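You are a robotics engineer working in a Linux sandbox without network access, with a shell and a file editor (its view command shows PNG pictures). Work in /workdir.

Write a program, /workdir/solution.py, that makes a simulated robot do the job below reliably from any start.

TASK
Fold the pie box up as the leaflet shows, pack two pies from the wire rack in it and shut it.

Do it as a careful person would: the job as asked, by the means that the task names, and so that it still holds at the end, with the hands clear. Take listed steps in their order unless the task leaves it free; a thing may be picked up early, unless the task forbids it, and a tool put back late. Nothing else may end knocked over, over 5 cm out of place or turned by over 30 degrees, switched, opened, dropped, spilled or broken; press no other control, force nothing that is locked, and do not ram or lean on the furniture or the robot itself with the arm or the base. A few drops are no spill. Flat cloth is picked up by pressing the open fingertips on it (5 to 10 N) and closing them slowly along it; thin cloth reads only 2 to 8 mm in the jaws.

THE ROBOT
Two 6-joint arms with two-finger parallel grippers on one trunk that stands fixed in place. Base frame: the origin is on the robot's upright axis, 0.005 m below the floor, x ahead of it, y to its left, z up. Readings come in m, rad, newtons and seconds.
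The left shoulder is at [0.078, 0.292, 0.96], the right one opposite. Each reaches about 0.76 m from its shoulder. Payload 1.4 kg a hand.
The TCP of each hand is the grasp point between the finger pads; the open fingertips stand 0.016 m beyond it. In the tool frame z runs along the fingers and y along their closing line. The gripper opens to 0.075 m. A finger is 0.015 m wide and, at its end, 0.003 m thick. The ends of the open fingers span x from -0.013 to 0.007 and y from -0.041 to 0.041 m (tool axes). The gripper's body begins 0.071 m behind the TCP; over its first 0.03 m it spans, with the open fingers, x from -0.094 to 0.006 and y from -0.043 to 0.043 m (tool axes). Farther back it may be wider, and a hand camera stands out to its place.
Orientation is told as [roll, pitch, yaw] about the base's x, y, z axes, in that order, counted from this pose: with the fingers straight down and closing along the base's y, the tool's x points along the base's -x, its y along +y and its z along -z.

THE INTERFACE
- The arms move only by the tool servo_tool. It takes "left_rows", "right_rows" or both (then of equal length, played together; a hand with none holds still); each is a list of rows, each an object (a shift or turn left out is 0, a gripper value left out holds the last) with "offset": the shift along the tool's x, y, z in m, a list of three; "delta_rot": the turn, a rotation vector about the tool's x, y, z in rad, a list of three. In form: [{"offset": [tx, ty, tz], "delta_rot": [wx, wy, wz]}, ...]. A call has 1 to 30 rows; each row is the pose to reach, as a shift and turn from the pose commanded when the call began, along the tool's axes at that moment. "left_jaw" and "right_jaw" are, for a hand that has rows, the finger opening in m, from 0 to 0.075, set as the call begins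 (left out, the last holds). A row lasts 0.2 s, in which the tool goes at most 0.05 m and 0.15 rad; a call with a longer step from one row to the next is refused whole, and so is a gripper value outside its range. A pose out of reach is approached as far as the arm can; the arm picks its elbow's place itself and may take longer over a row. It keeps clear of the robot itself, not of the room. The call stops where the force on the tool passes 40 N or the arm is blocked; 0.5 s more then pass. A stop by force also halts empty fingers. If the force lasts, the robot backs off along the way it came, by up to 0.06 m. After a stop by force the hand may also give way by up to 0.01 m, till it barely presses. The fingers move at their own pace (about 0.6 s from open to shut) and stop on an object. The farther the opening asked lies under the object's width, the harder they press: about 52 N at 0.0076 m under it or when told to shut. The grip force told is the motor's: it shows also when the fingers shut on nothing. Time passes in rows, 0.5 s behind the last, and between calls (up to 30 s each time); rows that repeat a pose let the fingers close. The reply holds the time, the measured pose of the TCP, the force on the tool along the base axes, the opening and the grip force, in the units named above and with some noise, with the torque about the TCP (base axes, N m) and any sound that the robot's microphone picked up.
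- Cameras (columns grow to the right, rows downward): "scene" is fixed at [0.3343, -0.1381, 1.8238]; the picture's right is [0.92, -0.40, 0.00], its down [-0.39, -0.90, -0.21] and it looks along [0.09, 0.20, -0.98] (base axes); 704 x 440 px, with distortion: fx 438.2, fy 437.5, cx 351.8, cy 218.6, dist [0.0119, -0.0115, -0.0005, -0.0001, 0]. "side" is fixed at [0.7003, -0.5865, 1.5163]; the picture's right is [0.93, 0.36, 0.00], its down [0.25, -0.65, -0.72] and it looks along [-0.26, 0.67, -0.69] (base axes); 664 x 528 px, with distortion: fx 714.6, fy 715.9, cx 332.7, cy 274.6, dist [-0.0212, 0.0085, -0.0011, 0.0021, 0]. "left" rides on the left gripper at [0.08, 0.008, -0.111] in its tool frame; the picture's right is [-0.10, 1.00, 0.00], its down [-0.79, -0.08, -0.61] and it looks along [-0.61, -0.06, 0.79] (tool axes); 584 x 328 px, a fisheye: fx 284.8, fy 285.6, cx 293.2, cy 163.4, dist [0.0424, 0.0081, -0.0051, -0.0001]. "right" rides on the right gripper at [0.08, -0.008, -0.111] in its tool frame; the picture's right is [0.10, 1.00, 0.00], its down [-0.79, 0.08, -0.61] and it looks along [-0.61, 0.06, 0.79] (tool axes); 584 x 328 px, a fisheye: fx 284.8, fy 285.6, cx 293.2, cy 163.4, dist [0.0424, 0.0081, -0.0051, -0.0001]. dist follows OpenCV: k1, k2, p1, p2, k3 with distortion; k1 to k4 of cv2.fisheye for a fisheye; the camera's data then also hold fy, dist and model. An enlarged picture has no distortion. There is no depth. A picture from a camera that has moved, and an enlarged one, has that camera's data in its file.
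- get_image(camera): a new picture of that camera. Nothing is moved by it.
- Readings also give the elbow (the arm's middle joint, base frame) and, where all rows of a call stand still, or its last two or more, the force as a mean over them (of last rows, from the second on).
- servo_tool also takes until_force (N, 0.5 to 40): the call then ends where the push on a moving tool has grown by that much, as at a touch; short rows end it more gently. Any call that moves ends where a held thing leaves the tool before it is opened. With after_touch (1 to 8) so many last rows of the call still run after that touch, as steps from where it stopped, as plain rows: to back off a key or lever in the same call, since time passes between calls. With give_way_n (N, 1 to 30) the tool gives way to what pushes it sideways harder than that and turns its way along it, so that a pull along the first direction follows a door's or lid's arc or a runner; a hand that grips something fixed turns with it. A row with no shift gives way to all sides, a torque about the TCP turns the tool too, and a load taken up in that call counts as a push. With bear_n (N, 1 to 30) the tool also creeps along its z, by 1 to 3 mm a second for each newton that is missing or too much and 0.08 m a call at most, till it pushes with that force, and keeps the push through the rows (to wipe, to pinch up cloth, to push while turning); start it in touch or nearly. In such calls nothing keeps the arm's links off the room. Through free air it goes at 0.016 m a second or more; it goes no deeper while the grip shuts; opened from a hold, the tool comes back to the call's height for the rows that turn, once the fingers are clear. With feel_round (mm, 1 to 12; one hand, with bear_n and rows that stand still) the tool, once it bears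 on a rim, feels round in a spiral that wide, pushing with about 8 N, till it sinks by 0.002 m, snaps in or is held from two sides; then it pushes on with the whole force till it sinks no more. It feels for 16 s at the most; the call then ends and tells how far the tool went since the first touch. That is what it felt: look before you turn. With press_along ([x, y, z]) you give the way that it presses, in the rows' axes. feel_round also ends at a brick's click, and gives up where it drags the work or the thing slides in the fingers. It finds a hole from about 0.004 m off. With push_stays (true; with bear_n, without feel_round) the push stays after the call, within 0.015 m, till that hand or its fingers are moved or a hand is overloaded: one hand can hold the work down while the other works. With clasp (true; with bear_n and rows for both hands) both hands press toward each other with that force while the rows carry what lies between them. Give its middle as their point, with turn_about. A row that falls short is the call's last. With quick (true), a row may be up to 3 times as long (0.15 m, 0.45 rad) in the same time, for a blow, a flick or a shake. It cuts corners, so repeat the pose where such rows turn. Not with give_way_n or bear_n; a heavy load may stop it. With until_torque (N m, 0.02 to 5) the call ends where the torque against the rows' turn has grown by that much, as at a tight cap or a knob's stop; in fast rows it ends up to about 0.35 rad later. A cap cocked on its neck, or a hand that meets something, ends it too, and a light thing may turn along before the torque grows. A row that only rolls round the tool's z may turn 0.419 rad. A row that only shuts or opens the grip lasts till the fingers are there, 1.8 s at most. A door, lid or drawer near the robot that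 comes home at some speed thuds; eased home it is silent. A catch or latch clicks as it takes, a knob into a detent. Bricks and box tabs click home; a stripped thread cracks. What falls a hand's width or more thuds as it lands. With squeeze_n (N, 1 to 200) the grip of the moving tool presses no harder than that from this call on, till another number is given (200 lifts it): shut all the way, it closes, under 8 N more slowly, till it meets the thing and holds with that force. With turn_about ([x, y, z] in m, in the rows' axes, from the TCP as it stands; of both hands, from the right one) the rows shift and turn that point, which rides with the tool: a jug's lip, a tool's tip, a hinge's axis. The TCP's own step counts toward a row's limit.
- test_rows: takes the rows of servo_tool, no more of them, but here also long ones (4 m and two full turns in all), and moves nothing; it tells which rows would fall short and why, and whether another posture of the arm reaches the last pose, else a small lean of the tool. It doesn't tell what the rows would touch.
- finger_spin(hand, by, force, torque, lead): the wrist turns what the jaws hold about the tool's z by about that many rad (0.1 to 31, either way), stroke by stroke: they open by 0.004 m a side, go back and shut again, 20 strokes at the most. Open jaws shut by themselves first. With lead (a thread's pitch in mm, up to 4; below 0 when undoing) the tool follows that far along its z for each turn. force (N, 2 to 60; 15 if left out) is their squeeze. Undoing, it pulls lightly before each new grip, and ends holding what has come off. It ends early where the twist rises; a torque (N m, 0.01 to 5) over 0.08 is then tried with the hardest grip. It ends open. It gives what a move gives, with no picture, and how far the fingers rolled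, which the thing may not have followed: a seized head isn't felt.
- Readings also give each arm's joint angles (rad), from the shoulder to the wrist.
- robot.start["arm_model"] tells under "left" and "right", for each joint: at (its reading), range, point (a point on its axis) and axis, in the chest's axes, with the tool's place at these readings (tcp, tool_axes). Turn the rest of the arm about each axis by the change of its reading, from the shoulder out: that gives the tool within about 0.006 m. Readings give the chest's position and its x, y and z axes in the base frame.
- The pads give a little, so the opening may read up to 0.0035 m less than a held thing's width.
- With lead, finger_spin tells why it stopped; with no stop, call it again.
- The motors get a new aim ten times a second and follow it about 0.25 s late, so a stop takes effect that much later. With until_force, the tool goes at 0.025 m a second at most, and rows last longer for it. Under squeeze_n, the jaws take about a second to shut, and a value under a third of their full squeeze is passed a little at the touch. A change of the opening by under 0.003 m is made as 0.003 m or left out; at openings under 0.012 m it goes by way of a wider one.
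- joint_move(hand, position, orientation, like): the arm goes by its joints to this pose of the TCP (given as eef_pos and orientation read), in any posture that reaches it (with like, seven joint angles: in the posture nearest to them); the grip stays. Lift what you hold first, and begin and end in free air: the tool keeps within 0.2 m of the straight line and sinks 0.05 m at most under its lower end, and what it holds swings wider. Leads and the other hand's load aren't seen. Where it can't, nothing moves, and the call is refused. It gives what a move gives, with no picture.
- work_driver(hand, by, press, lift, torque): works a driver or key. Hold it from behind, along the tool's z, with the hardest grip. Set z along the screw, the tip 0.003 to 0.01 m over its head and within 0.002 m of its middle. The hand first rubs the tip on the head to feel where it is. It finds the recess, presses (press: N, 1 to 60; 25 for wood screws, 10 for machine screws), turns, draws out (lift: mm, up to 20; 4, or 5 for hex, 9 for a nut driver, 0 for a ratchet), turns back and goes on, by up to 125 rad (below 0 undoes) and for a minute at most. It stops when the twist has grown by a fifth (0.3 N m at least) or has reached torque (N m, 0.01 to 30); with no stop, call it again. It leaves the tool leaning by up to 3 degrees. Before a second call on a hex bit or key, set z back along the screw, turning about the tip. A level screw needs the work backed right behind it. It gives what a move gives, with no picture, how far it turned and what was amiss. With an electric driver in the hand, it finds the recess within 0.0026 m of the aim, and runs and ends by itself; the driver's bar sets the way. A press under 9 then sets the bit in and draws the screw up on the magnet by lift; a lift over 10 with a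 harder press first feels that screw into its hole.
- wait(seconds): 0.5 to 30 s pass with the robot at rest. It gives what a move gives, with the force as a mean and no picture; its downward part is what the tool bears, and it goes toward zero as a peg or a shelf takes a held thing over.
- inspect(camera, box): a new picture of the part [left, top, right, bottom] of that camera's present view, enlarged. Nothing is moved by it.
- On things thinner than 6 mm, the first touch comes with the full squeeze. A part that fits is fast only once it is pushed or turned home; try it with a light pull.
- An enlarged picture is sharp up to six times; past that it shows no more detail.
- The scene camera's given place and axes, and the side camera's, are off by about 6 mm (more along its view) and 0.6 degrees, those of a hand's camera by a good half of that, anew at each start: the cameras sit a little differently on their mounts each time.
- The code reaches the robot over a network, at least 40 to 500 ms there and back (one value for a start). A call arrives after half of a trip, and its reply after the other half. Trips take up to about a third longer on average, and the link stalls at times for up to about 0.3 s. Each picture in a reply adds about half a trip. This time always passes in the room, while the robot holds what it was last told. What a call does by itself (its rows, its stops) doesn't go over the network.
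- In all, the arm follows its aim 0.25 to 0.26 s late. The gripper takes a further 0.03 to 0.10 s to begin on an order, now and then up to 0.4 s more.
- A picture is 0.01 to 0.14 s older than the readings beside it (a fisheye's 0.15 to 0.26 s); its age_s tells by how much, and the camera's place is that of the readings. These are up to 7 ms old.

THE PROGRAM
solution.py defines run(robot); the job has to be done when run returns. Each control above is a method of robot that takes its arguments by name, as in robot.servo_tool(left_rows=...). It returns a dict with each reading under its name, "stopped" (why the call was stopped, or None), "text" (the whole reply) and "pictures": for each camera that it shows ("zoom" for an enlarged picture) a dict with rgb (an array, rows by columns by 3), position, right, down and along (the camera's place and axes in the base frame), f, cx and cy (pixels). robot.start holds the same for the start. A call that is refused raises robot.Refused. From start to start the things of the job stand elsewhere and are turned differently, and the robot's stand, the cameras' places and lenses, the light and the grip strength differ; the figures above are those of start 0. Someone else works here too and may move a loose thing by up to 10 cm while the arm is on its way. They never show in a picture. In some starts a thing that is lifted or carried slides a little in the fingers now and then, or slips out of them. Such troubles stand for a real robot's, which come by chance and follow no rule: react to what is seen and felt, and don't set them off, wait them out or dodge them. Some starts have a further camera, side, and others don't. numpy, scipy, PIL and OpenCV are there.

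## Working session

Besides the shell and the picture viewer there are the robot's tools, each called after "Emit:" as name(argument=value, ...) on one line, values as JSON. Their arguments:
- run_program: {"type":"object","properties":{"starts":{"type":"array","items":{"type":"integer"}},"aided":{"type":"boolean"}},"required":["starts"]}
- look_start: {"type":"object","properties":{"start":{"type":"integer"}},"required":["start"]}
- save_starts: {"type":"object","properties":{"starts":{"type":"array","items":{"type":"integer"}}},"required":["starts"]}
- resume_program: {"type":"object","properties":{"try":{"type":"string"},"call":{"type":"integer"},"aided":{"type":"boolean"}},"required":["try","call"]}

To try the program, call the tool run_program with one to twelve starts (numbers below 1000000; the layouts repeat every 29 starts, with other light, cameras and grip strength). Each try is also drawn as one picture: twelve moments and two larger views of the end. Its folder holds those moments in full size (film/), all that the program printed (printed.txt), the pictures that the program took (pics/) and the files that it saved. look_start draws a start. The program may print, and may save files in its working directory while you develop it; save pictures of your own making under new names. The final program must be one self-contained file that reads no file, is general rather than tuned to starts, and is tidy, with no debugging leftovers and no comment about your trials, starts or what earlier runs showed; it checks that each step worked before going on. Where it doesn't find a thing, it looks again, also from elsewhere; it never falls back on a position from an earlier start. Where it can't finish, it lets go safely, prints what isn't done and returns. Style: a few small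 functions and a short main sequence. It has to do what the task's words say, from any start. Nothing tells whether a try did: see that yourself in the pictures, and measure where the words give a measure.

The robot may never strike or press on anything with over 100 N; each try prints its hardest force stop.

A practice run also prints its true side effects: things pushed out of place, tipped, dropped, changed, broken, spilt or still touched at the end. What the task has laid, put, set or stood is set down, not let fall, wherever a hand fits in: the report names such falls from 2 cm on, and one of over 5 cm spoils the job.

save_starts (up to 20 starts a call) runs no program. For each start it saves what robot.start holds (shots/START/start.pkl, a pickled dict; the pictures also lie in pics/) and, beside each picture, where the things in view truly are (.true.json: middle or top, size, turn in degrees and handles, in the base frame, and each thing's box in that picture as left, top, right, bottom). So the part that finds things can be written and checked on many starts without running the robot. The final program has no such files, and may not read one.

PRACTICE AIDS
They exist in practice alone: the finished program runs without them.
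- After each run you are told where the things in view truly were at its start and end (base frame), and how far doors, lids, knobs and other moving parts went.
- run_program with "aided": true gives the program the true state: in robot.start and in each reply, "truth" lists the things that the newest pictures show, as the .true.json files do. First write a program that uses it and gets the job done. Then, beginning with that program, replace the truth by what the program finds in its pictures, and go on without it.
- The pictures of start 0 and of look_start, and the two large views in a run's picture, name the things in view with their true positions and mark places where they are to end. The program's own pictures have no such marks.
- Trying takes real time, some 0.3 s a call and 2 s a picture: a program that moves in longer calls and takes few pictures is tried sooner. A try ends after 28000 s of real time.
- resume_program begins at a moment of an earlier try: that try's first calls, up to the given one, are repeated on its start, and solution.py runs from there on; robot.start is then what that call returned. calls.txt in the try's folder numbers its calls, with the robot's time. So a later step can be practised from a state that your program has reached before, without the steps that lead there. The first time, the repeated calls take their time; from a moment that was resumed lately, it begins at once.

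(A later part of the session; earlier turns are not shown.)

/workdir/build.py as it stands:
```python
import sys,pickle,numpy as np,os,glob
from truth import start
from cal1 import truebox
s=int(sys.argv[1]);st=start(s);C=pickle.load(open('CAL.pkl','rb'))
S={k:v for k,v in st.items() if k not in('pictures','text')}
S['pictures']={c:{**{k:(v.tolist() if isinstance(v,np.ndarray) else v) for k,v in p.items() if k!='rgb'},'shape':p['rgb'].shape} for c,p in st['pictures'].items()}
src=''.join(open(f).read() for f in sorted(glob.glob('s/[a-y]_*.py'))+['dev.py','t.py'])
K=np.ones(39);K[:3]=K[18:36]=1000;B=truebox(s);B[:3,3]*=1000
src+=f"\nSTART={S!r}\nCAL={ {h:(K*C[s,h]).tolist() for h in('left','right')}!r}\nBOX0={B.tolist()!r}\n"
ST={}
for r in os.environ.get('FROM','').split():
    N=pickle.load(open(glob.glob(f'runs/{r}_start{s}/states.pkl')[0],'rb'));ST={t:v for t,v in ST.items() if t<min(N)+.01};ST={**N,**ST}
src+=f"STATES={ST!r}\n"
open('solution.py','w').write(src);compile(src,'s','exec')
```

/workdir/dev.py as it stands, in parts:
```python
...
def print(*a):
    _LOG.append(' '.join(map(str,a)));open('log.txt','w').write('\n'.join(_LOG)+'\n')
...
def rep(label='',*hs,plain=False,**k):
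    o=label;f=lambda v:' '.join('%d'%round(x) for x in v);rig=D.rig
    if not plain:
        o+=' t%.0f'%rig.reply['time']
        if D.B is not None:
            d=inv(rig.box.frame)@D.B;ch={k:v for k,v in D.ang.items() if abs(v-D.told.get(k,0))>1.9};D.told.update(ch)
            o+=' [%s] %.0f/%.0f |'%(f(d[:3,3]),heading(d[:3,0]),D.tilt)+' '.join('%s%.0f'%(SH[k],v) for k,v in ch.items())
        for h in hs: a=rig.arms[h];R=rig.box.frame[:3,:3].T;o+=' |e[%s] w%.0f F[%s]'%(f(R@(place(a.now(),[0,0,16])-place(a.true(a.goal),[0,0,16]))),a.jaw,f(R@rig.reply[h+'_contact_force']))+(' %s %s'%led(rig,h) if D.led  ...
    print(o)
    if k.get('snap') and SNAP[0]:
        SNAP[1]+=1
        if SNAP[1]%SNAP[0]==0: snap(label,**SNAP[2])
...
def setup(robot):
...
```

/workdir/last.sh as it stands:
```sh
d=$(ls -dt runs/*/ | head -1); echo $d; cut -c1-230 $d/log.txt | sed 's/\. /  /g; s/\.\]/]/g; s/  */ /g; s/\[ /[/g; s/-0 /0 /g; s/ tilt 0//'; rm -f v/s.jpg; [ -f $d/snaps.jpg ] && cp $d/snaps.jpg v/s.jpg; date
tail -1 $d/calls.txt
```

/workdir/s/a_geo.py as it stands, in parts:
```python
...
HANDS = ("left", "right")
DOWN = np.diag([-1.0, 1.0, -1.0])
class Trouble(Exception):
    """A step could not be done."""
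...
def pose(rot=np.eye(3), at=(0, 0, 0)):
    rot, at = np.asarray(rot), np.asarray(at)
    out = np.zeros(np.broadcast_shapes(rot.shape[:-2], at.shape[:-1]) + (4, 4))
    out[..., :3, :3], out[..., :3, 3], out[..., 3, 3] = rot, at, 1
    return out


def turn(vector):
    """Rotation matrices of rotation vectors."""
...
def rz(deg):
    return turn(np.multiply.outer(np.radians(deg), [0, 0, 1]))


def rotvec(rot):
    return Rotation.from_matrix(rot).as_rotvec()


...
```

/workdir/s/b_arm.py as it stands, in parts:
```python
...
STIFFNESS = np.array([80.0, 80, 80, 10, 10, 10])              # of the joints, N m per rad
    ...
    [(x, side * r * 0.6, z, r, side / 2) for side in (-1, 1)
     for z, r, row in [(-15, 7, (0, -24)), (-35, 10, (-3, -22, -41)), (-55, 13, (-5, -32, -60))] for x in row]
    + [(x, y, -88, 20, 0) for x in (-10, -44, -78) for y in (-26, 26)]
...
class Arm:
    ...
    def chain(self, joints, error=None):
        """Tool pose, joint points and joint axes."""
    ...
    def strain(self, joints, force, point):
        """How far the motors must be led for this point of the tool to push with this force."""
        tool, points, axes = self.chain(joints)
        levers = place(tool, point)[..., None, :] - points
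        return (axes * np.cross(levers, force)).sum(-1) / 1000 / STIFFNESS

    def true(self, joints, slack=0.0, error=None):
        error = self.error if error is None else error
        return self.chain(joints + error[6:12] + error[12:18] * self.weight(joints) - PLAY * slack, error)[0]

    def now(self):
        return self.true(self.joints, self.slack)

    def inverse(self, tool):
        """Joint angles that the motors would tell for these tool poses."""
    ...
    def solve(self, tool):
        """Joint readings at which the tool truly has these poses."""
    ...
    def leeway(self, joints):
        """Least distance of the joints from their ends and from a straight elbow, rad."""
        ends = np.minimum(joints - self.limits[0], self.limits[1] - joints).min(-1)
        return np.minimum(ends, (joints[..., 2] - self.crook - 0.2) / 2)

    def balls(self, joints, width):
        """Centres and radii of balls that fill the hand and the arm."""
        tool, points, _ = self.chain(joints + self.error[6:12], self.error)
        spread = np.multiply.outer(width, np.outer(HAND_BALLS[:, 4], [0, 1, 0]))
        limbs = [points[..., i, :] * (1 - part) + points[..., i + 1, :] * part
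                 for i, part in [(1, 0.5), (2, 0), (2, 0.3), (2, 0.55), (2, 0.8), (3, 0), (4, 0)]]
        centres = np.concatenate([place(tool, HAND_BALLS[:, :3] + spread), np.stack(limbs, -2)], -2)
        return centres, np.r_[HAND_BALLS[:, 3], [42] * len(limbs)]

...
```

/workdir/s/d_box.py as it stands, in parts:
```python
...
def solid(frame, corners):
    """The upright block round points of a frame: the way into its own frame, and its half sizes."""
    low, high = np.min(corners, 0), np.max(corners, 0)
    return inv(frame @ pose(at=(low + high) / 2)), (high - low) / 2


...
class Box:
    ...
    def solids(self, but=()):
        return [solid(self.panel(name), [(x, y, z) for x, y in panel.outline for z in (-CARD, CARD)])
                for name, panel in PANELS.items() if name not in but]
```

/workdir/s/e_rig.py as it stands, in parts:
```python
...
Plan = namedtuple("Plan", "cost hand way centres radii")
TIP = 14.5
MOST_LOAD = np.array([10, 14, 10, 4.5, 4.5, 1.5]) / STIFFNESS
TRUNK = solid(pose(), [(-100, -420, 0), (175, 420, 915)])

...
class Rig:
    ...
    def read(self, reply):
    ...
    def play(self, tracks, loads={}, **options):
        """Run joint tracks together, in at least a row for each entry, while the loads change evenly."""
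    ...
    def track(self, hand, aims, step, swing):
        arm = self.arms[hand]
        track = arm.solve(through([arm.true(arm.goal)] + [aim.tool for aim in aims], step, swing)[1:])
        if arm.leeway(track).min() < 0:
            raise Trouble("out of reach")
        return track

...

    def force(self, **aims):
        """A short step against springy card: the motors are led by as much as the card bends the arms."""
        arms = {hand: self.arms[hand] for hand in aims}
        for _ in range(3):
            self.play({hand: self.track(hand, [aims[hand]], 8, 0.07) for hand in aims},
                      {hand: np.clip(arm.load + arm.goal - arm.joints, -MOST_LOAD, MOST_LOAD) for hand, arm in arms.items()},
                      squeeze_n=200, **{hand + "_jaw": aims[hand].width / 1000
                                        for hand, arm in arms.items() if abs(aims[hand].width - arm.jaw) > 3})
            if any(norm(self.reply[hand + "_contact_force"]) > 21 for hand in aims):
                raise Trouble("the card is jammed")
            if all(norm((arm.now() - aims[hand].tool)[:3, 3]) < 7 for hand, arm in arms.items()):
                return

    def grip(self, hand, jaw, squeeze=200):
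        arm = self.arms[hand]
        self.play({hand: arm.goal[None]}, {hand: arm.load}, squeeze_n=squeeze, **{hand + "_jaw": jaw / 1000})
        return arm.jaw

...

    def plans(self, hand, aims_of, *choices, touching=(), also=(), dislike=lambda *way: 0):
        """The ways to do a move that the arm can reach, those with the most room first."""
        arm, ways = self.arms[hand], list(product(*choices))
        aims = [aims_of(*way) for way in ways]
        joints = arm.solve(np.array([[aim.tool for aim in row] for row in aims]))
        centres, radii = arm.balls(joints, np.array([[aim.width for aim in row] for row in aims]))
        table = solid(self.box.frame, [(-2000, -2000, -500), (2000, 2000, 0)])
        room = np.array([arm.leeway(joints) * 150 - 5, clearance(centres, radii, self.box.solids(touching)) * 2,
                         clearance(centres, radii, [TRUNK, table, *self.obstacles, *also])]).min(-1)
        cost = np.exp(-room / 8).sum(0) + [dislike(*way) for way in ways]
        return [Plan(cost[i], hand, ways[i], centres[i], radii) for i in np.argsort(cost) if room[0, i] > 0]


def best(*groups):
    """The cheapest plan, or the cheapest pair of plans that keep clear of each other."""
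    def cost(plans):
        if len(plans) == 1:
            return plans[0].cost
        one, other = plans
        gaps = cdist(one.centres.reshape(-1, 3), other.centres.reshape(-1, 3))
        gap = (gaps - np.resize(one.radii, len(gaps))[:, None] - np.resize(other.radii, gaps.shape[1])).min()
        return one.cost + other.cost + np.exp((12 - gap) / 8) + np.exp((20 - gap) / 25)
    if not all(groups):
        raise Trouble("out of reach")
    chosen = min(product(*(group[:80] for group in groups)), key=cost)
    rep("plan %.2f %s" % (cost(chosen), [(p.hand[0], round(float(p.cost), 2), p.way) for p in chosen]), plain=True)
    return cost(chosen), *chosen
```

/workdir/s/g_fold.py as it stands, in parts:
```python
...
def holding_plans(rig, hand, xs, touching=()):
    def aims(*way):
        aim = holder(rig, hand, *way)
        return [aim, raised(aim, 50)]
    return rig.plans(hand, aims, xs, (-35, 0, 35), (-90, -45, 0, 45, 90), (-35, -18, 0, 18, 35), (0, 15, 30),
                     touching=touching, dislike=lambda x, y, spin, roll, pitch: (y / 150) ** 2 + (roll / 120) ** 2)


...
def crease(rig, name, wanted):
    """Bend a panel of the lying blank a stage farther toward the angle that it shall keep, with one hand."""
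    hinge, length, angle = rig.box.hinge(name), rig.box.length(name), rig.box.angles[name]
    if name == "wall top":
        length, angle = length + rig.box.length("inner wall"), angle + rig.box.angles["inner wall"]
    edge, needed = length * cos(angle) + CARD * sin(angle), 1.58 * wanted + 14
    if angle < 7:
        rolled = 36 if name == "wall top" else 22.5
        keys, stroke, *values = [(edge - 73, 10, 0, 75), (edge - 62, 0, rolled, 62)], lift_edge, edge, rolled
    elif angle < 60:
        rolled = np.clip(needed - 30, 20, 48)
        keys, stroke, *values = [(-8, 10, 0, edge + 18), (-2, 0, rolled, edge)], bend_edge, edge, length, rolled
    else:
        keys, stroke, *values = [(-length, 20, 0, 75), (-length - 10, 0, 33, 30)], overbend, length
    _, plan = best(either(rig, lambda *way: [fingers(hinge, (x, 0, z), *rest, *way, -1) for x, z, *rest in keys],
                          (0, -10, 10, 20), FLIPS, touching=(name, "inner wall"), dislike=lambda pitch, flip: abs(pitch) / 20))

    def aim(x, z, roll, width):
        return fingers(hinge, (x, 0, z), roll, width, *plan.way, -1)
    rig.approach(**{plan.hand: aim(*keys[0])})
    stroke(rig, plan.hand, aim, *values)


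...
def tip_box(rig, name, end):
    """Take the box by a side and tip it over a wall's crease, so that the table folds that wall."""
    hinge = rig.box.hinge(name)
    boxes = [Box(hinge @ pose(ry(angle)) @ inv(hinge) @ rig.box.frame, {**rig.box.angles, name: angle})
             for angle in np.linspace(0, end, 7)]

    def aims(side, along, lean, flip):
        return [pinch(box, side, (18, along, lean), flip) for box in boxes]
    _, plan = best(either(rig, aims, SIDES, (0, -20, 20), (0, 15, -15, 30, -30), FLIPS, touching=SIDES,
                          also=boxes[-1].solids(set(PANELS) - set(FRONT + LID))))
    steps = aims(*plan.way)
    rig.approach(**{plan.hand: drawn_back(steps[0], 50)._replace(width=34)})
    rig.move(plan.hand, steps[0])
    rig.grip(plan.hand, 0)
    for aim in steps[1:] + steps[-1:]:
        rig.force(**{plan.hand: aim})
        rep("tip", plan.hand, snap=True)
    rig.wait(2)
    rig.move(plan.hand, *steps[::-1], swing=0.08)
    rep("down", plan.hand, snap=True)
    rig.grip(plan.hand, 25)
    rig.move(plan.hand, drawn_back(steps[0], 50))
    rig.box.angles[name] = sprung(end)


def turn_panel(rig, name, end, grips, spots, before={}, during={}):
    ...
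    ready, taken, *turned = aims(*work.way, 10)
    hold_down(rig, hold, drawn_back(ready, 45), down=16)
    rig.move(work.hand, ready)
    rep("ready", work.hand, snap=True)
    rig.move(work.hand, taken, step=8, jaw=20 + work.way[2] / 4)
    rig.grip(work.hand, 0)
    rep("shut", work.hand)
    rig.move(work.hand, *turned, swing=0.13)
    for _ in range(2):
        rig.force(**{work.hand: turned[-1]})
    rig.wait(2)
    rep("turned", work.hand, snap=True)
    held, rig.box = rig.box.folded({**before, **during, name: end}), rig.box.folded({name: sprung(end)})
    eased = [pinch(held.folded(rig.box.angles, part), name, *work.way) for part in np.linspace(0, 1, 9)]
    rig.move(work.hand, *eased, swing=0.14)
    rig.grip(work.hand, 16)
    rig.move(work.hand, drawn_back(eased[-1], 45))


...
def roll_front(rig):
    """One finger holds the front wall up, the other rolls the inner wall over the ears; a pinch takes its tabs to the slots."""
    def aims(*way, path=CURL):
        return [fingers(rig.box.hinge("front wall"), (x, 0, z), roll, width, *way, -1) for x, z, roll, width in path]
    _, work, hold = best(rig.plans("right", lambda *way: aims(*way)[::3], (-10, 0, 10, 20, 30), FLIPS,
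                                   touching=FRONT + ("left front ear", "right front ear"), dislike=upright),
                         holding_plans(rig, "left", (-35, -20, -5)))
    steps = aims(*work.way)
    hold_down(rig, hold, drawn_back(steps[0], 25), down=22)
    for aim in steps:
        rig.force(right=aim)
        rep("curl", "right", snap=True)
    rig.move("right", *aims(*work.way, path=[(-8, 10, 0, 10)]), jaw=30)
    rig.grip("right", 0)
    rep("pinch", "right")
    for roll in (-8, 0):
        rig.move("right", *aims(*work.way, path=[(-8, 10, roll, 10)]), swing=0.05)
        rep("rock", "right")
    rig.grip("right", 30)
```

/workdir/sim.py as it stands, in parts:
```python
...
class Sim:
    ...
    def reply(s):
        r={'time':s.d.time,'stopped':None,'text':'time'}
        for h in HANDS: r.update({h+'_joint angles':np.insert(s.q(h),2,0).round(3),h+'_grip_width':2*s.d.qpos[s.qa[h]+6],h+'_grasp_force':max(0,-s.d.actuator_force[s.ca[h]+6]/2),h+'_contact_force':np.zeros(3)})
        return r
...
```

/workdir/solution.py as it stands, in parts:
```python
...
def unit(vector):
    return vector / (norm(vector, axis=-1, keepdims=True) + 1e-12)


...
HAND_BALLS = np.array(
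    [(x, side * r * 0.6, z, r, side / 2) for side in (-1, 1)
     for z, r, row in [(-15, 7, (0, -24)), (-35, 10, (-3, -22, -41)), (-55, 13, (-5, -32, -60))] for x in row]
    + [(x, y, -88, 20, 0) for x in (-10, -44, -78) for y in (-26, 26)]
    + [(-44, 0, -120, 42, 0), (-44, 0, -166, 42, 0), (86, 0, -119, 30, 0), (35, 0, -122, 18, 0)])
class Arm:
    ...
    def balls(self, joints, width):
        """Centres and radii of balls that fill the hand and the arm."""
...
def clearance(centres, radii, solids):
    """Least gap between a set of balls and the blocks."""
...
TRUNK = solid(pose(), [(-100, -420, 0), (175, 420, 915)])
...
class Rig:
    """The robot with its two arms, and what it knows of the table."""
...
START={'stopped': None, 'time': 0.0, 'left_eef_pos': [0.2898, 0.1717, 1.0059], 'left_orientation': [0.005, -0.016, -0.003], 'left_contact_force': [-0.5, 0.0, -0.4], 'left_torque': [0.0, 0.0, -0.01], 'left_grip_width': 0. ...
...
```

Emit:
resume_program(try="043_start1", call=315, aided=true)

```text
start 1: the program ran to its end; ended at 732 s after 27 calls; force stops 0; side effects: pie box is still touched; pie box inner is still touched; picture: runs/049_start1/film.png
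truly, at the start (base frame, m): pie box middle [0.352, 0.151, 0.725], turned 23.0 degrees; pie middle [0.383, -0.16, 0.751], turned -173.0 degrees; pie box inside top [0.351, 0.152, 0.726], turned 23.0 degrees; pie middle [0.471, -0.155, 0.751], turned -180.0 degrees; wire rack middle [0.427, -0.157, 0.73], turned 93.0 degrees; pie box inner wall middle [0.41, 0.01, 0.725], turned to -0.0 degrees (shut 90.0, open 0.0); pie box wall top middle [0.399, 0.036, 0.725], turned to -0.0 degrees (shut 90.0, open 0.0); pie box left front ear middle [0.289, 0.022, 0.725], turned to -0.0 degrees (shut 90.0, open 0.0); pie box back wall middle [0.315, 0.238, 0.725], turned to -0.0 degrees (shut 90.0, open 0.0); pie box left back ear middle [0.217, 0.197, 0.725], turned to 0.0 degrees (shut 90.0, open 0.0); pie box left side middle [0.253, 0.109, 0.725], turned to 0.0 degrees (shut 90.0, open 0.0); pie box front wall middle [0.388, 0.063, 0.725], turned to -0.0 degrees (shut 90.0, open 0.0); pie box lid middle [0.281, 0.321, 0.725], turned to 0.0 degrees (shut 90.0, open 0.0); pie box left lid wing middle [0.191, 0.287, 0.725], turned to 0.0 degrees (shut 90.0, open 0.0); pie box right back ear middle [0.415, 0.279, 0.725], turned to 0.0 degrees (shut 90.0, open 0.0); pie box right side middle [0.451, 0.192, 0.725], turned to -0.0 degrees (shut 90.0, open 0.0)
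truly, at the end (base frame, m): pie box middle [0.34, 0.116, 0.725], turned 2.0 degrees; pie middle [0.383, -0.16, 0.751], turned -173.0 degrees; pie box inside top [0.34, 0.118, 0.726], turned 2.0 degrees; pie middle [0.471, -0.155, 0.751], turned -180.0 degrees; pie box wall top middle [0.343, 0.049, 0.776], turned to 97.0 degrees (shut 90.0, open 0.0); pie box front wall middle [0.343, 0.046, 0.751], turned to 87.7 degrees (shut 90.0, open 0.0); pie box inner wall middle [0.342, 0.074, 0.764], turned to 22.6 degrees (shut 90.0, open 0.0); pie box left front ear middle [0.291, 0.049, 0.75], turned to 89.5 degrees (shut 90.0, open 0.0); pie box right front ear middle [0.395, 0.052, 0.75], turned to 89.5 degrees (shut 90.0, open 0.0); pie box back wall middle [0.337, 0.211, 0.725], turned to 0.0 degrees (shut 90.0, open 0.0); pie box left back ear middle [0.285, 0.185, 0.75], turned to 80.0 degrees (shut 90.0, open 0.0); pie box right back ear middle [0.391, 0.189, 0.75], turned to 80.0 degrees (shut 90.0, open 0.0); pie box left side middle [0.259, 0.113, 0.751], turned to 90.1 degrees (shut 90.0, open 0.0); pie box right side middle [0.422, 0.119, 0.751], turned to 90.1 degrees (shut 90.0, open 0.0); pie box lid middle [0.334, 0.3, 0.725], turned to -0.0 degrees (shut 90.0, open 0.0); pie box left lid wing middle [0.238, 0.3, 0.725], turned to 0.1 degrees (shut 90.0, open 0.0)
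truly, parts that move: pie box inner wall turns from 90 (shut) to 0 (open) degrees: -0 at the start, -0 to 23.3 on the way, 22.6 at the end; pie box wall top turns from 90 (shut) to 0 (open) degrees: -0 at the start, -0 to 97.2 on the way, 97 at the end; pie box left front ear turns from 90 (shut) to 0 (open) degrees: -0 at the start, -0 to 107.5 on the way, 89.5 at the end; pie box back wall turns from 90 (shut) to 0 (open) degrees: -0 at the start, -0 to -0 on the way, 0 at the end; pie box left back ear turns from 90 (shut) to 0 (open) degrees: 0 at the start, 0 to 80 on the way, 80 at the end; pie box left side turns from 90 (shut) to 0 (open) degrees: 0 at the start, 0 to 90.1 on the way, 90.1 at the end; pie box front wall turns from 90 (shut) to 0 (open) degrees: -0 at the start, -0 to 92 on the way, 87.7 at the end; pie box lid turns from 90 (shut) to 0 (open) degrees: 0 at the start, 0 to 0 on the way, -0 at the end
```

```bash
cd /workdir && sh last.sh
```

```text
runs/049_start1/
resume 688.0 686.8
plan 2.41 [('r', 0.05, (-10, -1)), ('l', 0.08, (-35, 0, -45, 0, 30))]
curl t703 [0 0 0] -0/0 |LS88 RS83 LB80 RB80 LF82 RF81 FW27 |e[0 0 2] w0 F[2 0 2]
curl t704 [0 0 0] -0/0 | |e[3 0 -1] w0 F[2 -4 1]
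curl t706 [0 0 0] -0/0 |FW35 |e[1 1 -4] w15 F[0 3 -4]
curl t708 [0 0 0] -0/0 |LS86 FW47 WT4 IW3 |e[3 2 -2] w30 F[1 1 -4]
curl t709 [0 0 0] -0/0 |LF85 RF84 FW62 |e[3 1 0] w44 F[2 1 -3]
curl t711 [0 0 0] -0/0 |LF88 RF87 FW77 |e[3 0 1] w44 F[4 -4 2]
curl t712 [0 0 0] -0/0 |LF89 RF89 FW89 |e[-2 -1 3] w44 F[5 -9 2]
curl t714 [0 0 0] -0/0 |WT10 IW8 |e[2 0 2] w44 F[5 -4 2]
curl t715 [0 0 0] -0/0 |LF105 RF100 FW92 WT15 IW11 |e[3 1 6] w44 F[7 -6 5]
curl t718 [0 0 0] -0/0 |LS84 LF102 WT44 |e[-7 1 6] w44 F[2 -2 7]
curl t721 [0 0 0] -0/0 |LS86 RS86 LF93 RF93 FW87 WT76 |e[-3 2 1] w50 F[2 -5 8]
curl t722 [0 0 0] -0/0 |LS90 RS90 LF89 RF89 FW84 WT94 |e[4 1 -1] w57 F[3 -7 8]
curl t725 [0 0 0] -0/0 | |e[7 1 0] w62 F[1 3 9]
curl t727 [0 0 0] -0/0 |FW86 WT91 IW23 |e[2 0 -4] w70 F[5 -2 6]
curl t729 [0 0 0] -0/0 |FW88 WT97 IW21 |e[2 0 -1] w73 F[11 -6 8]
EXC Trouble('the card is jammed') [('run', 847), ('main', 853), ('roll_front', 769), ('force', 458)]
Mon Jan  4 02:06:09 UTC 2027
342 731.5 s servo_tool
```

```bash
cd /workdir && ls runs/049_start1/film | tail -4; python3 -c "
import cv2,numpy as np
im=cv2.imread('runs/049_start1/film.png');cv2.imwrite('v/a.jpg',im[600:])"
```

```text
08_725s.png
09_725s.png
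10_732s.png
11_732s.png
```

View /workdir/v/a.jpg

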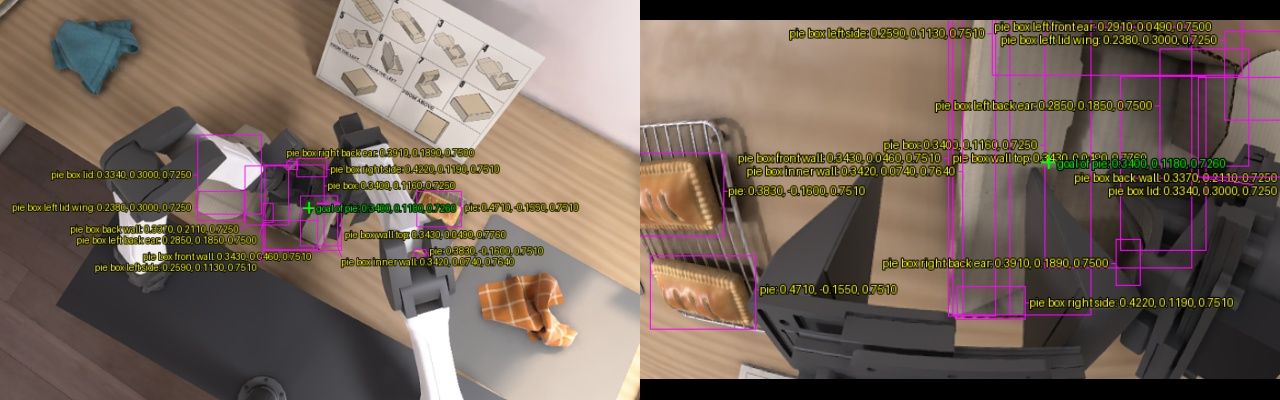

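```bash
cd /workdir && python3 - <<'E'
p='s/e_rig.py';t=open(p).read()
a=t.index("    def force(");b=t.index("    def grip(")
t=t[:a]+'''    def force(self, hand, *aims, most=17):
        """Go through the aims against springy card: the motors are led by as much as the card bends the arm."""
        arm = self.arms[hand]
        for aim in aims:
            for _ in range(3):
                load = arm.load + arm.goal - arm.joints
                if norm(arm.push(load, aim.point)) > most:
                    raise Trouble("the card is jammed")
                jaw = {hand + "_jaw": aim.width / 1000} if abs(aim.width - arm.jaw) > 3 else {}
                self.play({hand: self.track(hand, [aim], 8, 0.07)}, {hand: load}, squeeze_n=200, **jaw)
                if norm((arm.now() - aim.tool)[:3, 3]) < 7:
                    break
            rep("force", hand, snap=True)

'''+t[b:]
t=t.replace("MOST_LOAD = np.array([10, 14, 10, 4.5, 4.5, 1.5]) / STIFFNESS\n","")
t=t.replace("product(*(group[:80] for group in groups))","product(groups[0][:8], *groups[1:])")
open(p,'w').write(t)
p='s/b_arm.py';t=open(p).read()
t=t.replace('''    def true(self''','''    def push(self, load, point):
        """The force with which this point of the tool pushes under such a lead."""
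        return np.linalg.lstsq(self.strain(self.joints, np.eye(3)[:, None], point).T, load, rcond=None)[0]

    def true(self''')
t=t.replace("(-55, 13, (-5, -32, -60))]","(-55, 13, (-5, -32, -60)),\n                       (-76, 15, (-8, -40, -72))]")
open(p,'w').write(t)
p='s/g_fold.py';t=open(p).read()
t=t.replace('''    for aim in steps[1:] + steps[-1:]:
        rig.force(**{plan.hand: aim})
        rep("tip", plan.hand, snap=True)
''','''    rig.force(plan.hand, *steps[1:], steps[-1])
''').replace('''    for _ in range(2):
        rig.force(**{work.hand: turned[-1]})
''','''    rig.force(work.hand, turned[-1], turned[-1])
''').replace('''    for aim in steps:
        rig.force(right=aim)
        rep("curl", "right", snap=True)
''','''    rig.force("right", *steps)
''').replace("(-35, -20, -5))","(-45, -32, -20))")
open(p,'w').write(t)
t=open('dev.py').read()
t=t.replace("f(R@rig.reply[h+'_contact_force']))","f(R@a.push(a.load+a.goal-a.joints,[0,0,14])))").replace("w%.0f F[%s]","w%.0f P[%s]")
open('dev.py','w').write(t)
E
FROM="032 040 041 042 043" python3 build.py 1
```

```text
(no output)
```

Emit:
resume_program(try="043_start1", call=315, aided=true)

```text
start 1: the program ran to its end; ended at 701 s after 5 calls; force stops 0; side effects: pie box is still touched; picture: runs/050_start1/film.png
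truly, at the start (base frame, m): pie box middle [0.352, 0.151, 0.725], turned 23.0 degrees; pie middle [0.383, -0.16, 0.751], turned -173.0 degrees; pie box inside top [0.351, 0.152, 0.726], turned 23.0 degrees; pie middle [0.471, -0.155, 0.751], turned -180.0 degrees; wire rack middle [0.427, -0.157, 0.73], turned 93.0 degrees; pie box inner wall middle [0.41, 0.01, 0.725], turned to -0.0 degrees (shut 90.0, open 0.0); pie box wall top middle [0.399, 0.036, 0.725], turned to -0.0 degrees (shut 90.0, open 0.0); pie box left front ear middle [0.289, 0.022, 0.725], turned to -0.0 degrees (shut 90.0, open 0.0); pie box back wall middle [0.315, 0.238, 0.725], turned to -0.0 degrees (shut 90.0, open 0.0); pie box left back ear middle [0.217, 0.197, 0.725], turned to 0.0 degrees (shut 90.0, open 0.0); pie box left side middle [0.253, 0.109, 0.725], turned to 0.0 degrees (shut 90.0, open 0.0); pie box front wall middle [0.388, 0.063, 0.725], turned to -0.0 degrees (shut 90.0, open 0.0); pie box lid middle [0.281, 0.321, 0.725], turned to 0.0 degrees (shut 90.0, open 0.0); pie box left lid wing middle [0.191, 0.287, 0.725], turned to 0.0 degrees (shut 90.0, open 0.0); pie box right back ear middle [0.415, 0.279, 0.725], turned to 0.0 degrees (shut 90.0, open 0.0); pie box right side middle [0.451, 0.192, 0.725], turned to -0.0 degrees (shut 90.0, open 0.0)
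truly, at the end (base frame, m): pie box middle [0.341, 0.116, 0.725], turned 2.0 degrees; pie middle [0.383, -0.16, 0.751], turned -173.0 degrees; pie box inside top [0.34, 0.118, 0.726], turned 2.0 degrees; pie middle [0.471, -0.155, 0.751], turned -180.0 degrees; pie box back wall middle [0.337, 0.211, 0.725], turned to 0.0 degrees (shut 90.0, open 0.0); pie box left back ear middle [0.284, 0.185, 0.752], turned to 80.0 degrees (shut 90.0, open 0.0); pie box right back ear middle [0.395, 0.189, 0.754], turned to 80.0 degrees (shut 90.0, open 0.0); pie box inner wall middle [0.346, -0.027, 0.763], turned to 0.9 degrees (shut 90.0, open 0.0); pie box left side middle [0.258, 0.113, 0.751], turned to 87.7 degrees (shut 90.0, open 0.0); pie box right side middle [0.425, 0.119, 0.75], turned to 83.2 degrees (shut 90.0, open 0.0); pie box wall top middle [0.345, -0.002, 0.75], turned to 1.3 degrees (shut 90.0, open 0.0); wire rack middle [0.427, -0.157, 0.73], turned 93.0 degrees; pie box left front ear middle [0.29, 0.044, 0.752], turned to 81.9 degrees (shut 90.0, open 0.0); pie box right front ear middle [0.399, 0.048, 0.754], turned to 81.4 degrees (shut 90.0, open 0.0); pie box front wall middle [0.344, 0.024, 0.737], turned to 26.7 degrees (shut 90.0, open 0.0); pie box lid middle [0.334, 0.3, 0.725], turned to -0.0 degrees (shut 90.0, open 0.0)
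truly, parts that move: pie box inner wall turns from 90 (shut) to 0 (open) degrees: -0 at the start, -0 to 0.9 on the way, 0.9 at the end; pie box wall top turns from 90 (shut) to 0 (open) degrees: -0 at the start, -0 to 1.3 on the way, 1.3 at the end; pie box left front ear turns from 90 (shut) to 0 (open) degrees: -0 at the start, -0 to 81.9 on the way, 81.9 at the end; pie box back wall turns from 90 (shut) to 0 (open) degrees: -0 at the start, -0 to -0 on the way, 0 at the end; pie box left back ear turns from 90 (shut) to 0 (open) degrees: 0 at the start, 0 to 80 on the way, 80 at the end; pie box left side turns from 90 (shut) to 0 (open) degrees: 0 at the start, 0 to 87.7 on the way, 87.7 at the end; pie box front wall turns from 90 (shut) to 0 (open) degrees: -0 at the start, -0 to 26.7 on the way, 26.7 at the end; pie box lid turns from 90 (shut) to 0 (open) degrees: 0 at the start, 0 to 0 on the way, -0 at the end
```

```bash
cd /workdir && sh last.sh
```

```text
runs/050_start1/
resume 688.0 686.8
plan 0.83 [('r', 0.05, (-10, -1)), ('l', 0.26, (-45, 0, 0, -18, 30))]
NOTE ["left hand out of reach, approached as far as the arm can: row 3 (row 3: the arm would meet the robot's body; short by 0.017 m and 0.052 rad)"]
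EXC Trouble('a move fell short') [('run', 847), ('main', 853), ('roll_front', 769), ('hold_down', 597), ('press', 479), ('move', 451), ('play', 435)]
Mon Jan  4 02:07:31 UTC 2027
320 700.7 s servo_tool
```

```bash
cd /workdir && cp t.py t_curl.py && cat > t.py <<'E'
look=true_look
def main(robot):
    rig=setup(robot);rng=np.random.default_rng(0);L=[]
    def rows(h,Ts):
        a=rig.arms[h];return [{"offset":(s[:3,3]/1000).tolist(),"delta_rot":rotvec(s[:3,:3]).tolist()} for s in inv(a.chain(a.order)[0])@np.array(Ts)]
    def ori(): return turn([*rng.normal(size=2)*.35,0])@rz(rng.uniform(-120,120))@DOWN
    def ok(h,*Ts): a=rig.arms[h];return a.leeway(a.inverse(np.array(Ts))).min()>.05
    while len(L)<160:
        if len(L)<70:
            h=HANDS[rng.integers(2)];R=ori();p=np.array([330,rng.uniform(-50,330)*(1 if h=='left' else -.6),rng.uniform(690,850)])
            T={h:[pose(R,p),pose(R,p-[200,0,0])]}
        else:
            p=np.array([rng.uniform(330,400),rng.uniform(50,150),750]);A=pose(ori(),p);R=ori();q=p+[rng.uniform(-60,60),0,rng.uniform(-60,60)]
            T={'left':[A,A],'right':[pose(R,q-[0,330,0]),pose(R,q)]}
        if not all(ok(h,*t) for h,t in T.items()): continue
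        r=robot.test_rows(**{h+'_rows':rows(h,t) for h,t in T.items()});L.append((T,r['text']))
    pickle.dump(L,open('probe.pkl','wb'))
    for i in(0,1,100,101): print(L[i][1].replace('\n',' / '))
E
python3 build.py 1
```

```text
(no output)
```

Emit:
run_program(starts=[1], aided=true)

```text
start 1: the program ran to its end; ended at 69 s after 160 calls; force stops 0; side effects: none; picture: runs/051_start1/film.png
truly, at the start (base frame, m): pie box middle [0.352, 0.151, 0.725], turned 23.0 degrees; pie middle [0.383, -0.16, 0.751], turned -173.0 degrees; pie box inside top [0.351, 0.152, 0.726], turned 23.0 degrees; pie middle [0.471, -0.155, 0.751], turned -180.0 degrees; wire rack middle [0.427, -0.157, 0.73], turned 93.0 degrees; pie box inner wall middle [0.41, 0.01, 0.725], turned to -0.0 degrees (shut 90.0, open 0.0); pie box wall top middle [0.399, 0.036, 0.725], turned to -0.0 degrees (shut 90.0, open 0.0); pie box left front ear middle [0.289, 0.022, 0.725], turned to -0.0 degrees (shut 90.0, open 0.0); pie box back wall middle [0.315, 0.238, 0.725], turned to -0.0 degrees (shut 90.0, open 0.0); pie box left back ear middle [0.217, 0.197, 0.725], turned to 0.0 degrees (shut 90.0, open 0.0); pie box left side middle [0.253, 0.109, 0.725], turned to 0.0 degrees (shut 90.0, open 0.0); pie box front wall middle [0.388, 0.063, 0.725], turned to -0.0 degrees (shut 90.0, open 0.0); pie box lid middle [0.281, 0.321, 0.725], turned to 0.0 degrees (shut 90.0, open 0.0); pie box left lid wing middle [0.191, 0.287, 0.725], turned to 0.0 degrees (shut 90.0, open 0.0); pie box right back ear middle [0.415, 0.279, 0.725], turned to 0.0 degrees (shut 90.0, open 0.0); pie box right side middle [0.451, 0.192, 0.725], turned to -0.0 degrees (shut 90.0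, open 0.0)
truly, at the end (base frame, m): pie box middle [0.352, 0.151, 0.725], turned 23.0 degrees; pie middle [0.383, -0.16, 0.751], turned -173.0 degrees; pie box inside top [0.351, 0.152, 0.726], turned 23.0 degrees; pie middle [0.471, -0.155, 0.751], turned -180.0 degrees; wire rack middle [0.427, -0.157, 0.73], turned 93.0 degrees; pie box inner wall middle [0.41, 0.01, 0.725], turned to -0.0 degrees (shut 90.0, open 0.0); pie box wall top middle [0.399, 0.036, 0.725], turned to -0.0 degrees (shut 90.0, open 0.0); pie box left front ear middle [0.289, 0.022, 0.725], turned to -0.0 degrees (shut 90.0, open 0.0); pie box back wall middle [0.315, 0.238, 0.725], turned to -0.0 degrees (shut 90.0, open 0.0); pie box left back ear middle [0.217, 0.197, 0.725], turned to 0.0 degrees (shut 90.0, open 0.0); pie box left side middle [0.253, 0.109, 0.725], turned to 0.0 degrees (shut 90.0, open 0.0); pie box front wall middle [0.388, 0.063, 0.725], turned to -0.0 degrees (shut 90.0, open 0.0); pie box lid middle [0.281, 0.321, 0.725], turned to 0.0 degrees (shut 90.0, open 0.0); pie box left lid wing middle [0.191, 0.287, 0.725], turned to 0.0 degrees (shut 90.0, open 0.0); pie box right back ear middle [0.415, 0.279, 0.725], turned to 0.0 degrees (shut 90.0, open 0.0); pie box right side middle [0.451, 0.192, 0.725], turned to -0.0 degrees (shut 90.0, open 0.0)
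truly, parts that move: pie box inner wall turns from 90 (shut) to 0 (open) degrees: -0 at the start, -0 to -0 on the way, -0 at the end; pie box wall top turns from 90 (shut) to 0 (open) degrees: -0 at the start, -0 to -0 on the way, -0 at the end; pie box left front ear turns from 90 (shut) to 0 (open) degrees: -0 at the start, -0 to -0 on the way, -0 at the end; pie box back wall turns from 90 (shut) to 0 (open) degrees: -0 at the start, -0 to -0 on the way, -0 at the end; pie box left back ear turns from 90 (shut) to 0 (open) degrees: 0 at the start, 0 to 0 on the way, 0 at the end; pie box left side turns from 90 (shut) to 0 (open) degrees: 0 at the start, 0 to 0 on the way, 0 at the end; pie box front wall turns from 90 (shut) to 0 (open) degrees: -0 at the start, -0 to -0 on the way, -0 at the end; pie box lid turns from 90 (shut) to 0 (open) degrees: 0 at the start, 0 to 0 on the way, 0 at the end
```

```bash
cd /workdir && cat runs/051_start1/log.txt
```

```text
right hand would fall short: row 2 (row 2: the arm would meet the robot's body; short by 0.05 m and 0.0 rad; no clear posture reaches the last pose from here)
left hand would fall short: row 2 (row 2: the arm would meet the robot's body; short by 0.114 m and 0.0 rad; no clear posture reaches the last pose from here)
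right hand would fall short: row 2 (row 2: the arm would meet the other arm; short by 0.079 m and 0.0 rad; another posture of the arm reaches the last pose)
every row is in reach
```

```bash
cd /workdir && cat > x.py <<'E'
import pickle,numpy as np,re
G={};exec(open('solution.py').read(),G);globals().update({k:v for k,v in G.items() if k!='print'})
class R0: start=START
rig=Rig(R0)
for a in rig.arms.values(): a.error[:]=0
A=[];B=[]
for T,t in pickle.load(open('runs/051_start1/probe.pkl','rb')):
    m=re.search(r"short: row 2 \(row 2: the arm would meet (the robot's body|the other arm); short by ([\d.]+)",t)
    if not m: continue
    h=list(T)[-1];a=rig.arms[h];P=T[h][1].copy();P[:3,3]+=unit(T[h][0][:3,3]-P[:3,3])*float(m[2])*1000;c,r=a.balls(a.inverse(P),75)
    if 'body' in m[1]:
        g=np.array([clearance(c[i:i+1],r[i:i+1],[TRUNK]) for i in range(len(r))]);i=g.argmin();A.append([*P[:3,3],g[i],i,*c[i]])
    elif len(T)==2:
        b=rig.arms['left'];c2,r2=b.balls(b.inverse(T['left'][0]),75);g=cdist(c,c2)-r[:,None]-r2;i,j=np.unravel_index(g.argmin(),g.shape);B.append((round(g.min()),int(i),int(j)))
A=np.array(A).round().astype(int);print([tuple(x) for x in A[np.argsort(A[:,3])][:,[3,4,6,7]].tolist()]);print(sorted(B));print(len(HAND_BALLS))
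E
python3 x.py
```

```text
[(-80, 30, 6, 739), (-65, 30, 74, 880), (-63, 30, -197, 882), (-53, 30, -34, 892), (-47, 30, 27, 754), (-47, 30, -47, 898), (-44, 21, 77, 751), (-41, 30, 306, 878), (-41, 30, 125, 903), (-39, 30, -26, 906), (-38, 30, -226, 907), (-37, 30, 275, 908), (-31, 30, -175, 847), (-30, 30, 270, 831), (-30, 30, -100, 843), (-29, 30, -76, 849), (-29, 29, -46, 871), (-29, 30, 240, 860), (-29, 21, -45, 901), (-28, 30, -255, 824), (-28, 30, 135, 804), (-28, 30, -6, 787), (-27, 29, 161, 892), (-27, 30, 268, 918), (-26, 30, -1, 784), (-26, 30, -184, 857), (-25, 30, 2, 836), (-24, 30, -64, 853), (-24, 30, -272, 863), (-23, 30, 180, 922), (-22, 8, 318, 895), (-21, 29, 26, 856), (-20, 10, 94, 895), (-19, 15, -144, 892), (-19, 29, -17, 927), (-18, 19, -84, 901), (-17, 19, 314, 912), (-16, 12, -28, 765), (-16, 30, 276, 849), (-16, 29, 18, 912), (-14, 10, 150, 887), (-12, 22, -121, 905), (-12, 37, -263, 878), (-11, 10, 128, 795), (-11, 16, -58, 884), (-9, 5, 276, 878), (-9, 19, -51, 838), (-9, 11, 163, 796), (-8, 12, 8, 821), (-8, 21, -79, 837), (-8, 0, -83, 850), (-8, 11, 251, 825), (-8, 11, 8, 808), (-8, 0, -215, 851), (-7, 0, 180, 807), (-7, 10, 26, 847), (-6, 10, 185, 825), (-5, 11, 107, 802), (-5, 16, 35, 812), (-4, 30, -255, 941), (-4, 5, 98, 832), (-4, 5, 265, 840), (-3, 0, 290, 863), (0, 21, 25, 868), (1, 11, -120, 876)]
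[(-45, 28, 30), (-43, 28, 30), (-43, 28, 30), (-37, 25, 30), (-33, 30, 19), (-32, 30, 29), (-32, 30, 30), (-30, 26, 26), (-30, 28, 30), (-28, 30, 29), (-28, 38, 30), (-27, 30, 6), (-27, 30, 28), (-24, 30, 30), (-23, 25, 4), (-22, 27, 18), (-22, 30, 28), (-21, 18, 28), (-20, 27, 10), (-20, 29, 30), (-19, 19, 8), (-18, 14, 8), (-18, 18, 22), (-18, 19, 5), (-18, 30, 31), (-17, 13, 10), (-17, 20, 22), (-17, 25, 5), (-17, 30, 38), (-16, 3, 23), (-16, 23, 10), (-15, 18, 9), (-13, 28, 30), (-11, 26, 7), (-11, 38, 30), (-10, 12, 1), (-10, 29, 30), (-9, 18, 21), (-9, 18, 22), (-9, 20, 7), (-9, 30, 37), (-8, 16, 30), (-8, 27, 27), (-8, 31, 10), (-7, 19, 7), (-6, 7, 10), (-6, 13, 7), (-5, 18, 30), (-4, 19, 5), (-2, 26, 5), (-1, 30, 37), (0, 27, 38), (0, 38, 26), (2, 38, 10), (3, 10, 29), (3, 26, 26), (3, 38, 8), (3, 38, 30), (3, 38, 30), (4, 16, 9), (5, 21, 29), (6, 27, 9), (7, 29, 38), (8, 20, 10), (8, 38, 38), (9, 16, 10), (10, 27, 8), (12, 38, 38), (14, 31, 30), (15, 38, 38), (17, 20, 38), (20, 26, 38), (24, 11, 38), (24, 38, 38)]
32
```

```bash
cd /workdir && python3 - <<'E'
p='s/b_arm.py';t=open(p).read()
t=t.replace("[42] * len(limbs)]","[42] * 6, 58]");open(p,'w').write(t)
p='s/e_rig.py';t=open(p).read()
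a=t.index("    def plans(");b=t.index("def best(")
t=t[:a]+'''    def plans(self, hand, aims_of, *choices, touching=(), also=(), down=0, dislike=lambda *way: 0):
        """The ways to do a move that the arm can reach, also while it is led to press down; the roomiest first."""
        arm, ways = self.arms[hand], list(product(*choices))
        tools, points, widths = (np.array(part) for part in zip(*(zip(*aims_of(*way)) for way in ways)))
        joints = arm.solve(tools)
        led = joints + arm.strain(joints, [0, 0, -down], points[0, 0])
        (centres, radii), (ordered, _) = arm.balls(joints, widths), arm.balls(led, widths)
        table = solid(self.box.frame, [(-2000, -2000, -500), (2000, 2000, 0)])
        room = np.array([np.minimum(arm.leeway(joints), arm.leeway(led) + 0.02) * 150 - 5,
                         np.minimum(clearance(centres, radii, [TRUNK]), clearance(ordered, radii, [TRUNK])) + 8,
                         clearance(centres, radii, self.box.solids(touching)) * 2,
                         clearance(centres, radii, [table, *self.obstacles, *also])]).min(-1)
        cost = np.exp(-room / 8).sum(0) + [dislike(*way) for way in ways]
        return [Plan(cost[i], hand, ways[i], np.r_[centres[i], ordered[i, :1]], radii)
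                for i in np.argsort(cost) if room[:2, i].min() > 0]


'''+t[b:]
open(p,'w').write(t)
p='s/g_fold.py';t=open(p).read()
t=t.replace("touching=touching, dislike=lambda x, y, spin, roll, pitch: (y / 150) ** 2 + (roll / 120) ** 2)","touching=touching, down=20, dislike=lambda x, y, spin, roll, pitch: (y / 150) ** 2 + (roll ** 2 + pitch ** 2) / 8000)")
t=t.replace('touching=(name, "inner wall"), dislike','touching=(name,), down=22, dislike')
open(p,'w').write(t)
E
cp t_curl.py t.py; FROM="032 040 041 042 043" python3 build.py 1
```

```text
(no output)
```

Emit:
resume_program(try="043_start1", call=315, aided=true)

```text
start 1: the program ran to its end; ended at 756 s after 39 calls; force stops 0; side effects: none; picture: runs/052_start1/film.png
truly, at the start (base frame, m): pie box middle [0.352, 0.151, 0.725], turned 23.0 degrees; pie middle [0.383, -0.16, 0.751], turned -173.0 degrees; pie box inside top [0.351, 0.152, 0.726], turned 23.0 degrees; pie middle [0.471, -0.155, 0.751], turned -180.0 degrees; wire rack middle [0.427, -0.157, 0.73], turned 93.0 degrees; pie box inner wall middle [0.41, 0.01, 0.725], turned to -0.0 degrees (shut 90.0, open 0.0); pie box wall top middle [0.399, 0.036, 0.725], turned to -0.0 degrees (shut 90.0, open 0.0); pie box left front ear middle [0.289, 0.022, 0.725], turned to -0.0 degrees (shut 90.0, open 0.0); pie box back wall middle [0.315, 0.238, 0.725], turned to -0.0 degrees (shut 90.0, open 0.0); pie box left back ear middle [0.217, 0.197, 0.725], turned to 0.0 degrees (shut 90.0, open 0.0); pie box left side middle [0.253, 0.109, 0.725], turned to 0.0 degrees (shut 90.0, open 0.0); pie box front wall middle [0.388, 0.063, 0.725], turned to -0.0 degrees (shut 90.0, open 0.0); pie box lid middle [0.281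, 0.321, 0.725], turned to 0.0 degrees (shut 90.0, open 0.0); pie box left lid wing middle [0.191, 0.287, 0.725], turned to 0.0 degrees (shut 90.0, open 0.0); pie box right back ear middle [0.415, 0.279, 0.725], turned to 0.0 degrees (shut 90.0, open 0.0); pie box right side middle [0.451, 0.192, 0.725], turned to -0.0 degrees (shut 90.0, open 0.0)
truly, at the end (base frame, m): pie box middle [0.332, 0.115, 0.725], turned 1.0 degrees; pie middle [0.383, -0.16, 0.751], turned -173.0 degrees; pie box inside top [0.332, 0.116, 0.727], turned 1.0 degrees; pie middle [0.471, -0.155, 0.751], turned -180.0 degrees; napkin middle [0.351, -0.435, 0.745], its own corners [[0.298, -0.457, 0.726], [0.361, -0.526, 0.729], [0.409, -0.491, 0.727], [0.353, -0.308, 0.726]], 28% lying open; pie box lid flap middle [0.327, 0.384, 0.725], turned to 0.0 degrees (shut 90.0, open 0.0); pie box left lid wing middle [0.233, 0.3, 0.725], turned to 0.1 degrees (shut 90.0, open 0.0); pie box lid middle [0.329, 0.299, 0.725], turned to -0.0 degrees (shut 90.0, open 0.0); pie box right lid wing middle [0.425, 0.303, 0.725], turned to 0.2 degrees (shut 90.0, open 0.0); pie box left back ear middle [0.276, 0.187, 0.751], turned to 74.5 degrees (shut 90.0, open 0.0); pie box back wall middle [0.33, 0.209, 0.725], turned to -0.0 degrees (shut 90.0, open 0.0); wire rack middle [0.427, -0.157, 0.73], turned 93.0 degrees; pie box right back ear middle [0.385, 0.186, 0.751], turned to 80.0 degrees (shut 90.0, open 0.0); pie box left side middle [0.25, 0.113, 0.751], turned to 89.1 degrees (shut 90.0, open 0.0); pie box right side middle [0.414, 0.116, 0.751], turned to 89.1 degrees (shut 90.0, open 0.0); teal t-shirt middle [0.45, 0.777, 0.747], its own corners (two of the hem, then the upper outer ends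) [[0.36, 0.763, 0.725], [0.426, 0.7, 0.739], [0.499, 0.686, 0.734], [0.421, 0.88, 0.725]], the middle of its top edge [0.554, 0.737, 0.738], 24% lying open
truly, parts that move: pie box inner wall turns from 90 (shut) to 0 (open) degrees: -0 at the start, -0 to 105.5 on the way, 99.2 at the end; pie box wall top turns from 90 (shut) to 0 (open) degrees: -0 at the start, -0 to 97.7 on the way, 79.8 at the end; pie box left front ear turns from 90 (shut) to 0 (open) degrees: -0 at the start, -0 to 106.4 on the way, 89.6 at the end; pie box back wall turns from 90 (shut) to 0 (open) degrees: -0 at the start, -0.8 to -0 on the way, -0 at the end; pie box left back ear turns from 90 (shut) to 0 (open) degrees: 0 at the start, 0 to 80 on the way, 74.5 at the end; pie box left side turns from 90 (shut) to 0 (open) degrees: 0 at the start, 0 to 90 on the way, 89.1 at the end; pie box front wall turns from 90 (shut) to 0 (open) degrees: -0 at the start, -0 to 91.8 on the way, 89.5 at the end; pie box lid turns from 90 (shut) to 0 (open) degrees: 0 at the start, 0 to 0 on the way, -0 at the end
```

```bash
cd /workdir && sh last.sh
```

```text
runs/052_start1/
resume 688.0 686.8
plan 1.10 [('r', 0.05, (-10, -1)), ('l', 0.48, (-45, 0, -90, 18, 30))]
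force t705 [0 0 0] -0/0 |LS88 RS83 LB80 RB80 LF82 RF81 FW27 |e[2 -1 0] w0 P[-1 0 -1]
force t707 [0 0 0] -0/0 | |e[0 1 0] w0 P[-1 0 0]
force t708 [0 0 0] -0/0 |FW35 |e[0 2 -4] w15 P[0 0 1]
force t710 [0 0 0] -0/0 |LS86 FW46 WT4 IW3 |e[4 1 -3] w30 P[-1 0 1]
force t712 [0 0 0] -0/0 |LF85 RF84 FW63 |e[2 1 0] w44 P[-2 -1 0]
force t713 [0 0 0] -0/0 |LF88 RF87 FW78 |e[1 -1 1] w44 P[-2 -1 0]
force t714 [0 0 0] -0/0 |RF89 FW88 |e[0 -1 2] w44 P[-1 0 0]
force t716 [0 0 0] -0/0 |LF91 FW91 WT10 IW8 |e[2 0 4] w44 P[-3 0 -2]
force t717 [0 0 0] -0/0 |LF106 RF100 WT16 IW12 |e[2 0 6] w44 P[-4 0 -4]
force t721 [0 0 0] -0/0 |LS84 LF99 RF96 WT44 |e[-6 1 6] w44 P[-2 1 -8]
force t723 [0 1 0] -0/0 |LS89 RS89 LF89 RF89 FW83 WT89 |e[0 2 -3] w50 P[1 1 -7]
force t725 [0 1 0] -0/0 |WT93 |e[2 2 -1] w57 P[2 0 -6]
force t727 [0 1 0] -0/0 |FW86 |e[6 0 -1] w62 P[-1 0 -7]
force t729 [0 1 0] -0/0 |FW88 WT97 |e[6 1 -2] w70 P[-1 0 -6]
force t730 [0 1 0] -0/0 |IW17 |e[2 2 0] w74 P[-1 0 -6]
force t732 [0 1 0] -0/0 |IW25 |e[-4 1 -2] w70 P[0 0 -5]
force t733 [0 1 0] -0/0 |IW34 |e[-3 2 -1] w65 P[1 0 -4]
force t735 [0 1 0] -0/0 |IW44 |e[-2 3 -1] w59 P[2 0 -4]
force t736 [0 1 0] -0/0 |IW54 |e[-2 3 -2] w51 P[2 0 -3]
force t737 [0 1 0] -0/0 |IW58 |e[-2 2 0] w45 P[2 0 -3]
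pinch t740 [0 1 0] -0/0 |WT76 IW104 |e[-4 0 2] w9 P[1 0 -1]
rock t742 [4 2 1] -2/1 |WT74 |e[-2 1 4] w10 P[-1 -1 -1]
rock t744 [4 2 0] -2/0 |WT80 IW101 |e[1 1 3] w9 P[0 0 0]
open t745 [4 2 0] -2/0 | |e[1 0 2] w30 P[0 0 0]
look t754 [0 0 0] -0/0 |LB74
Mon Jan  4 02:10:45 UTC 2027
354 755.3 s get_image
```

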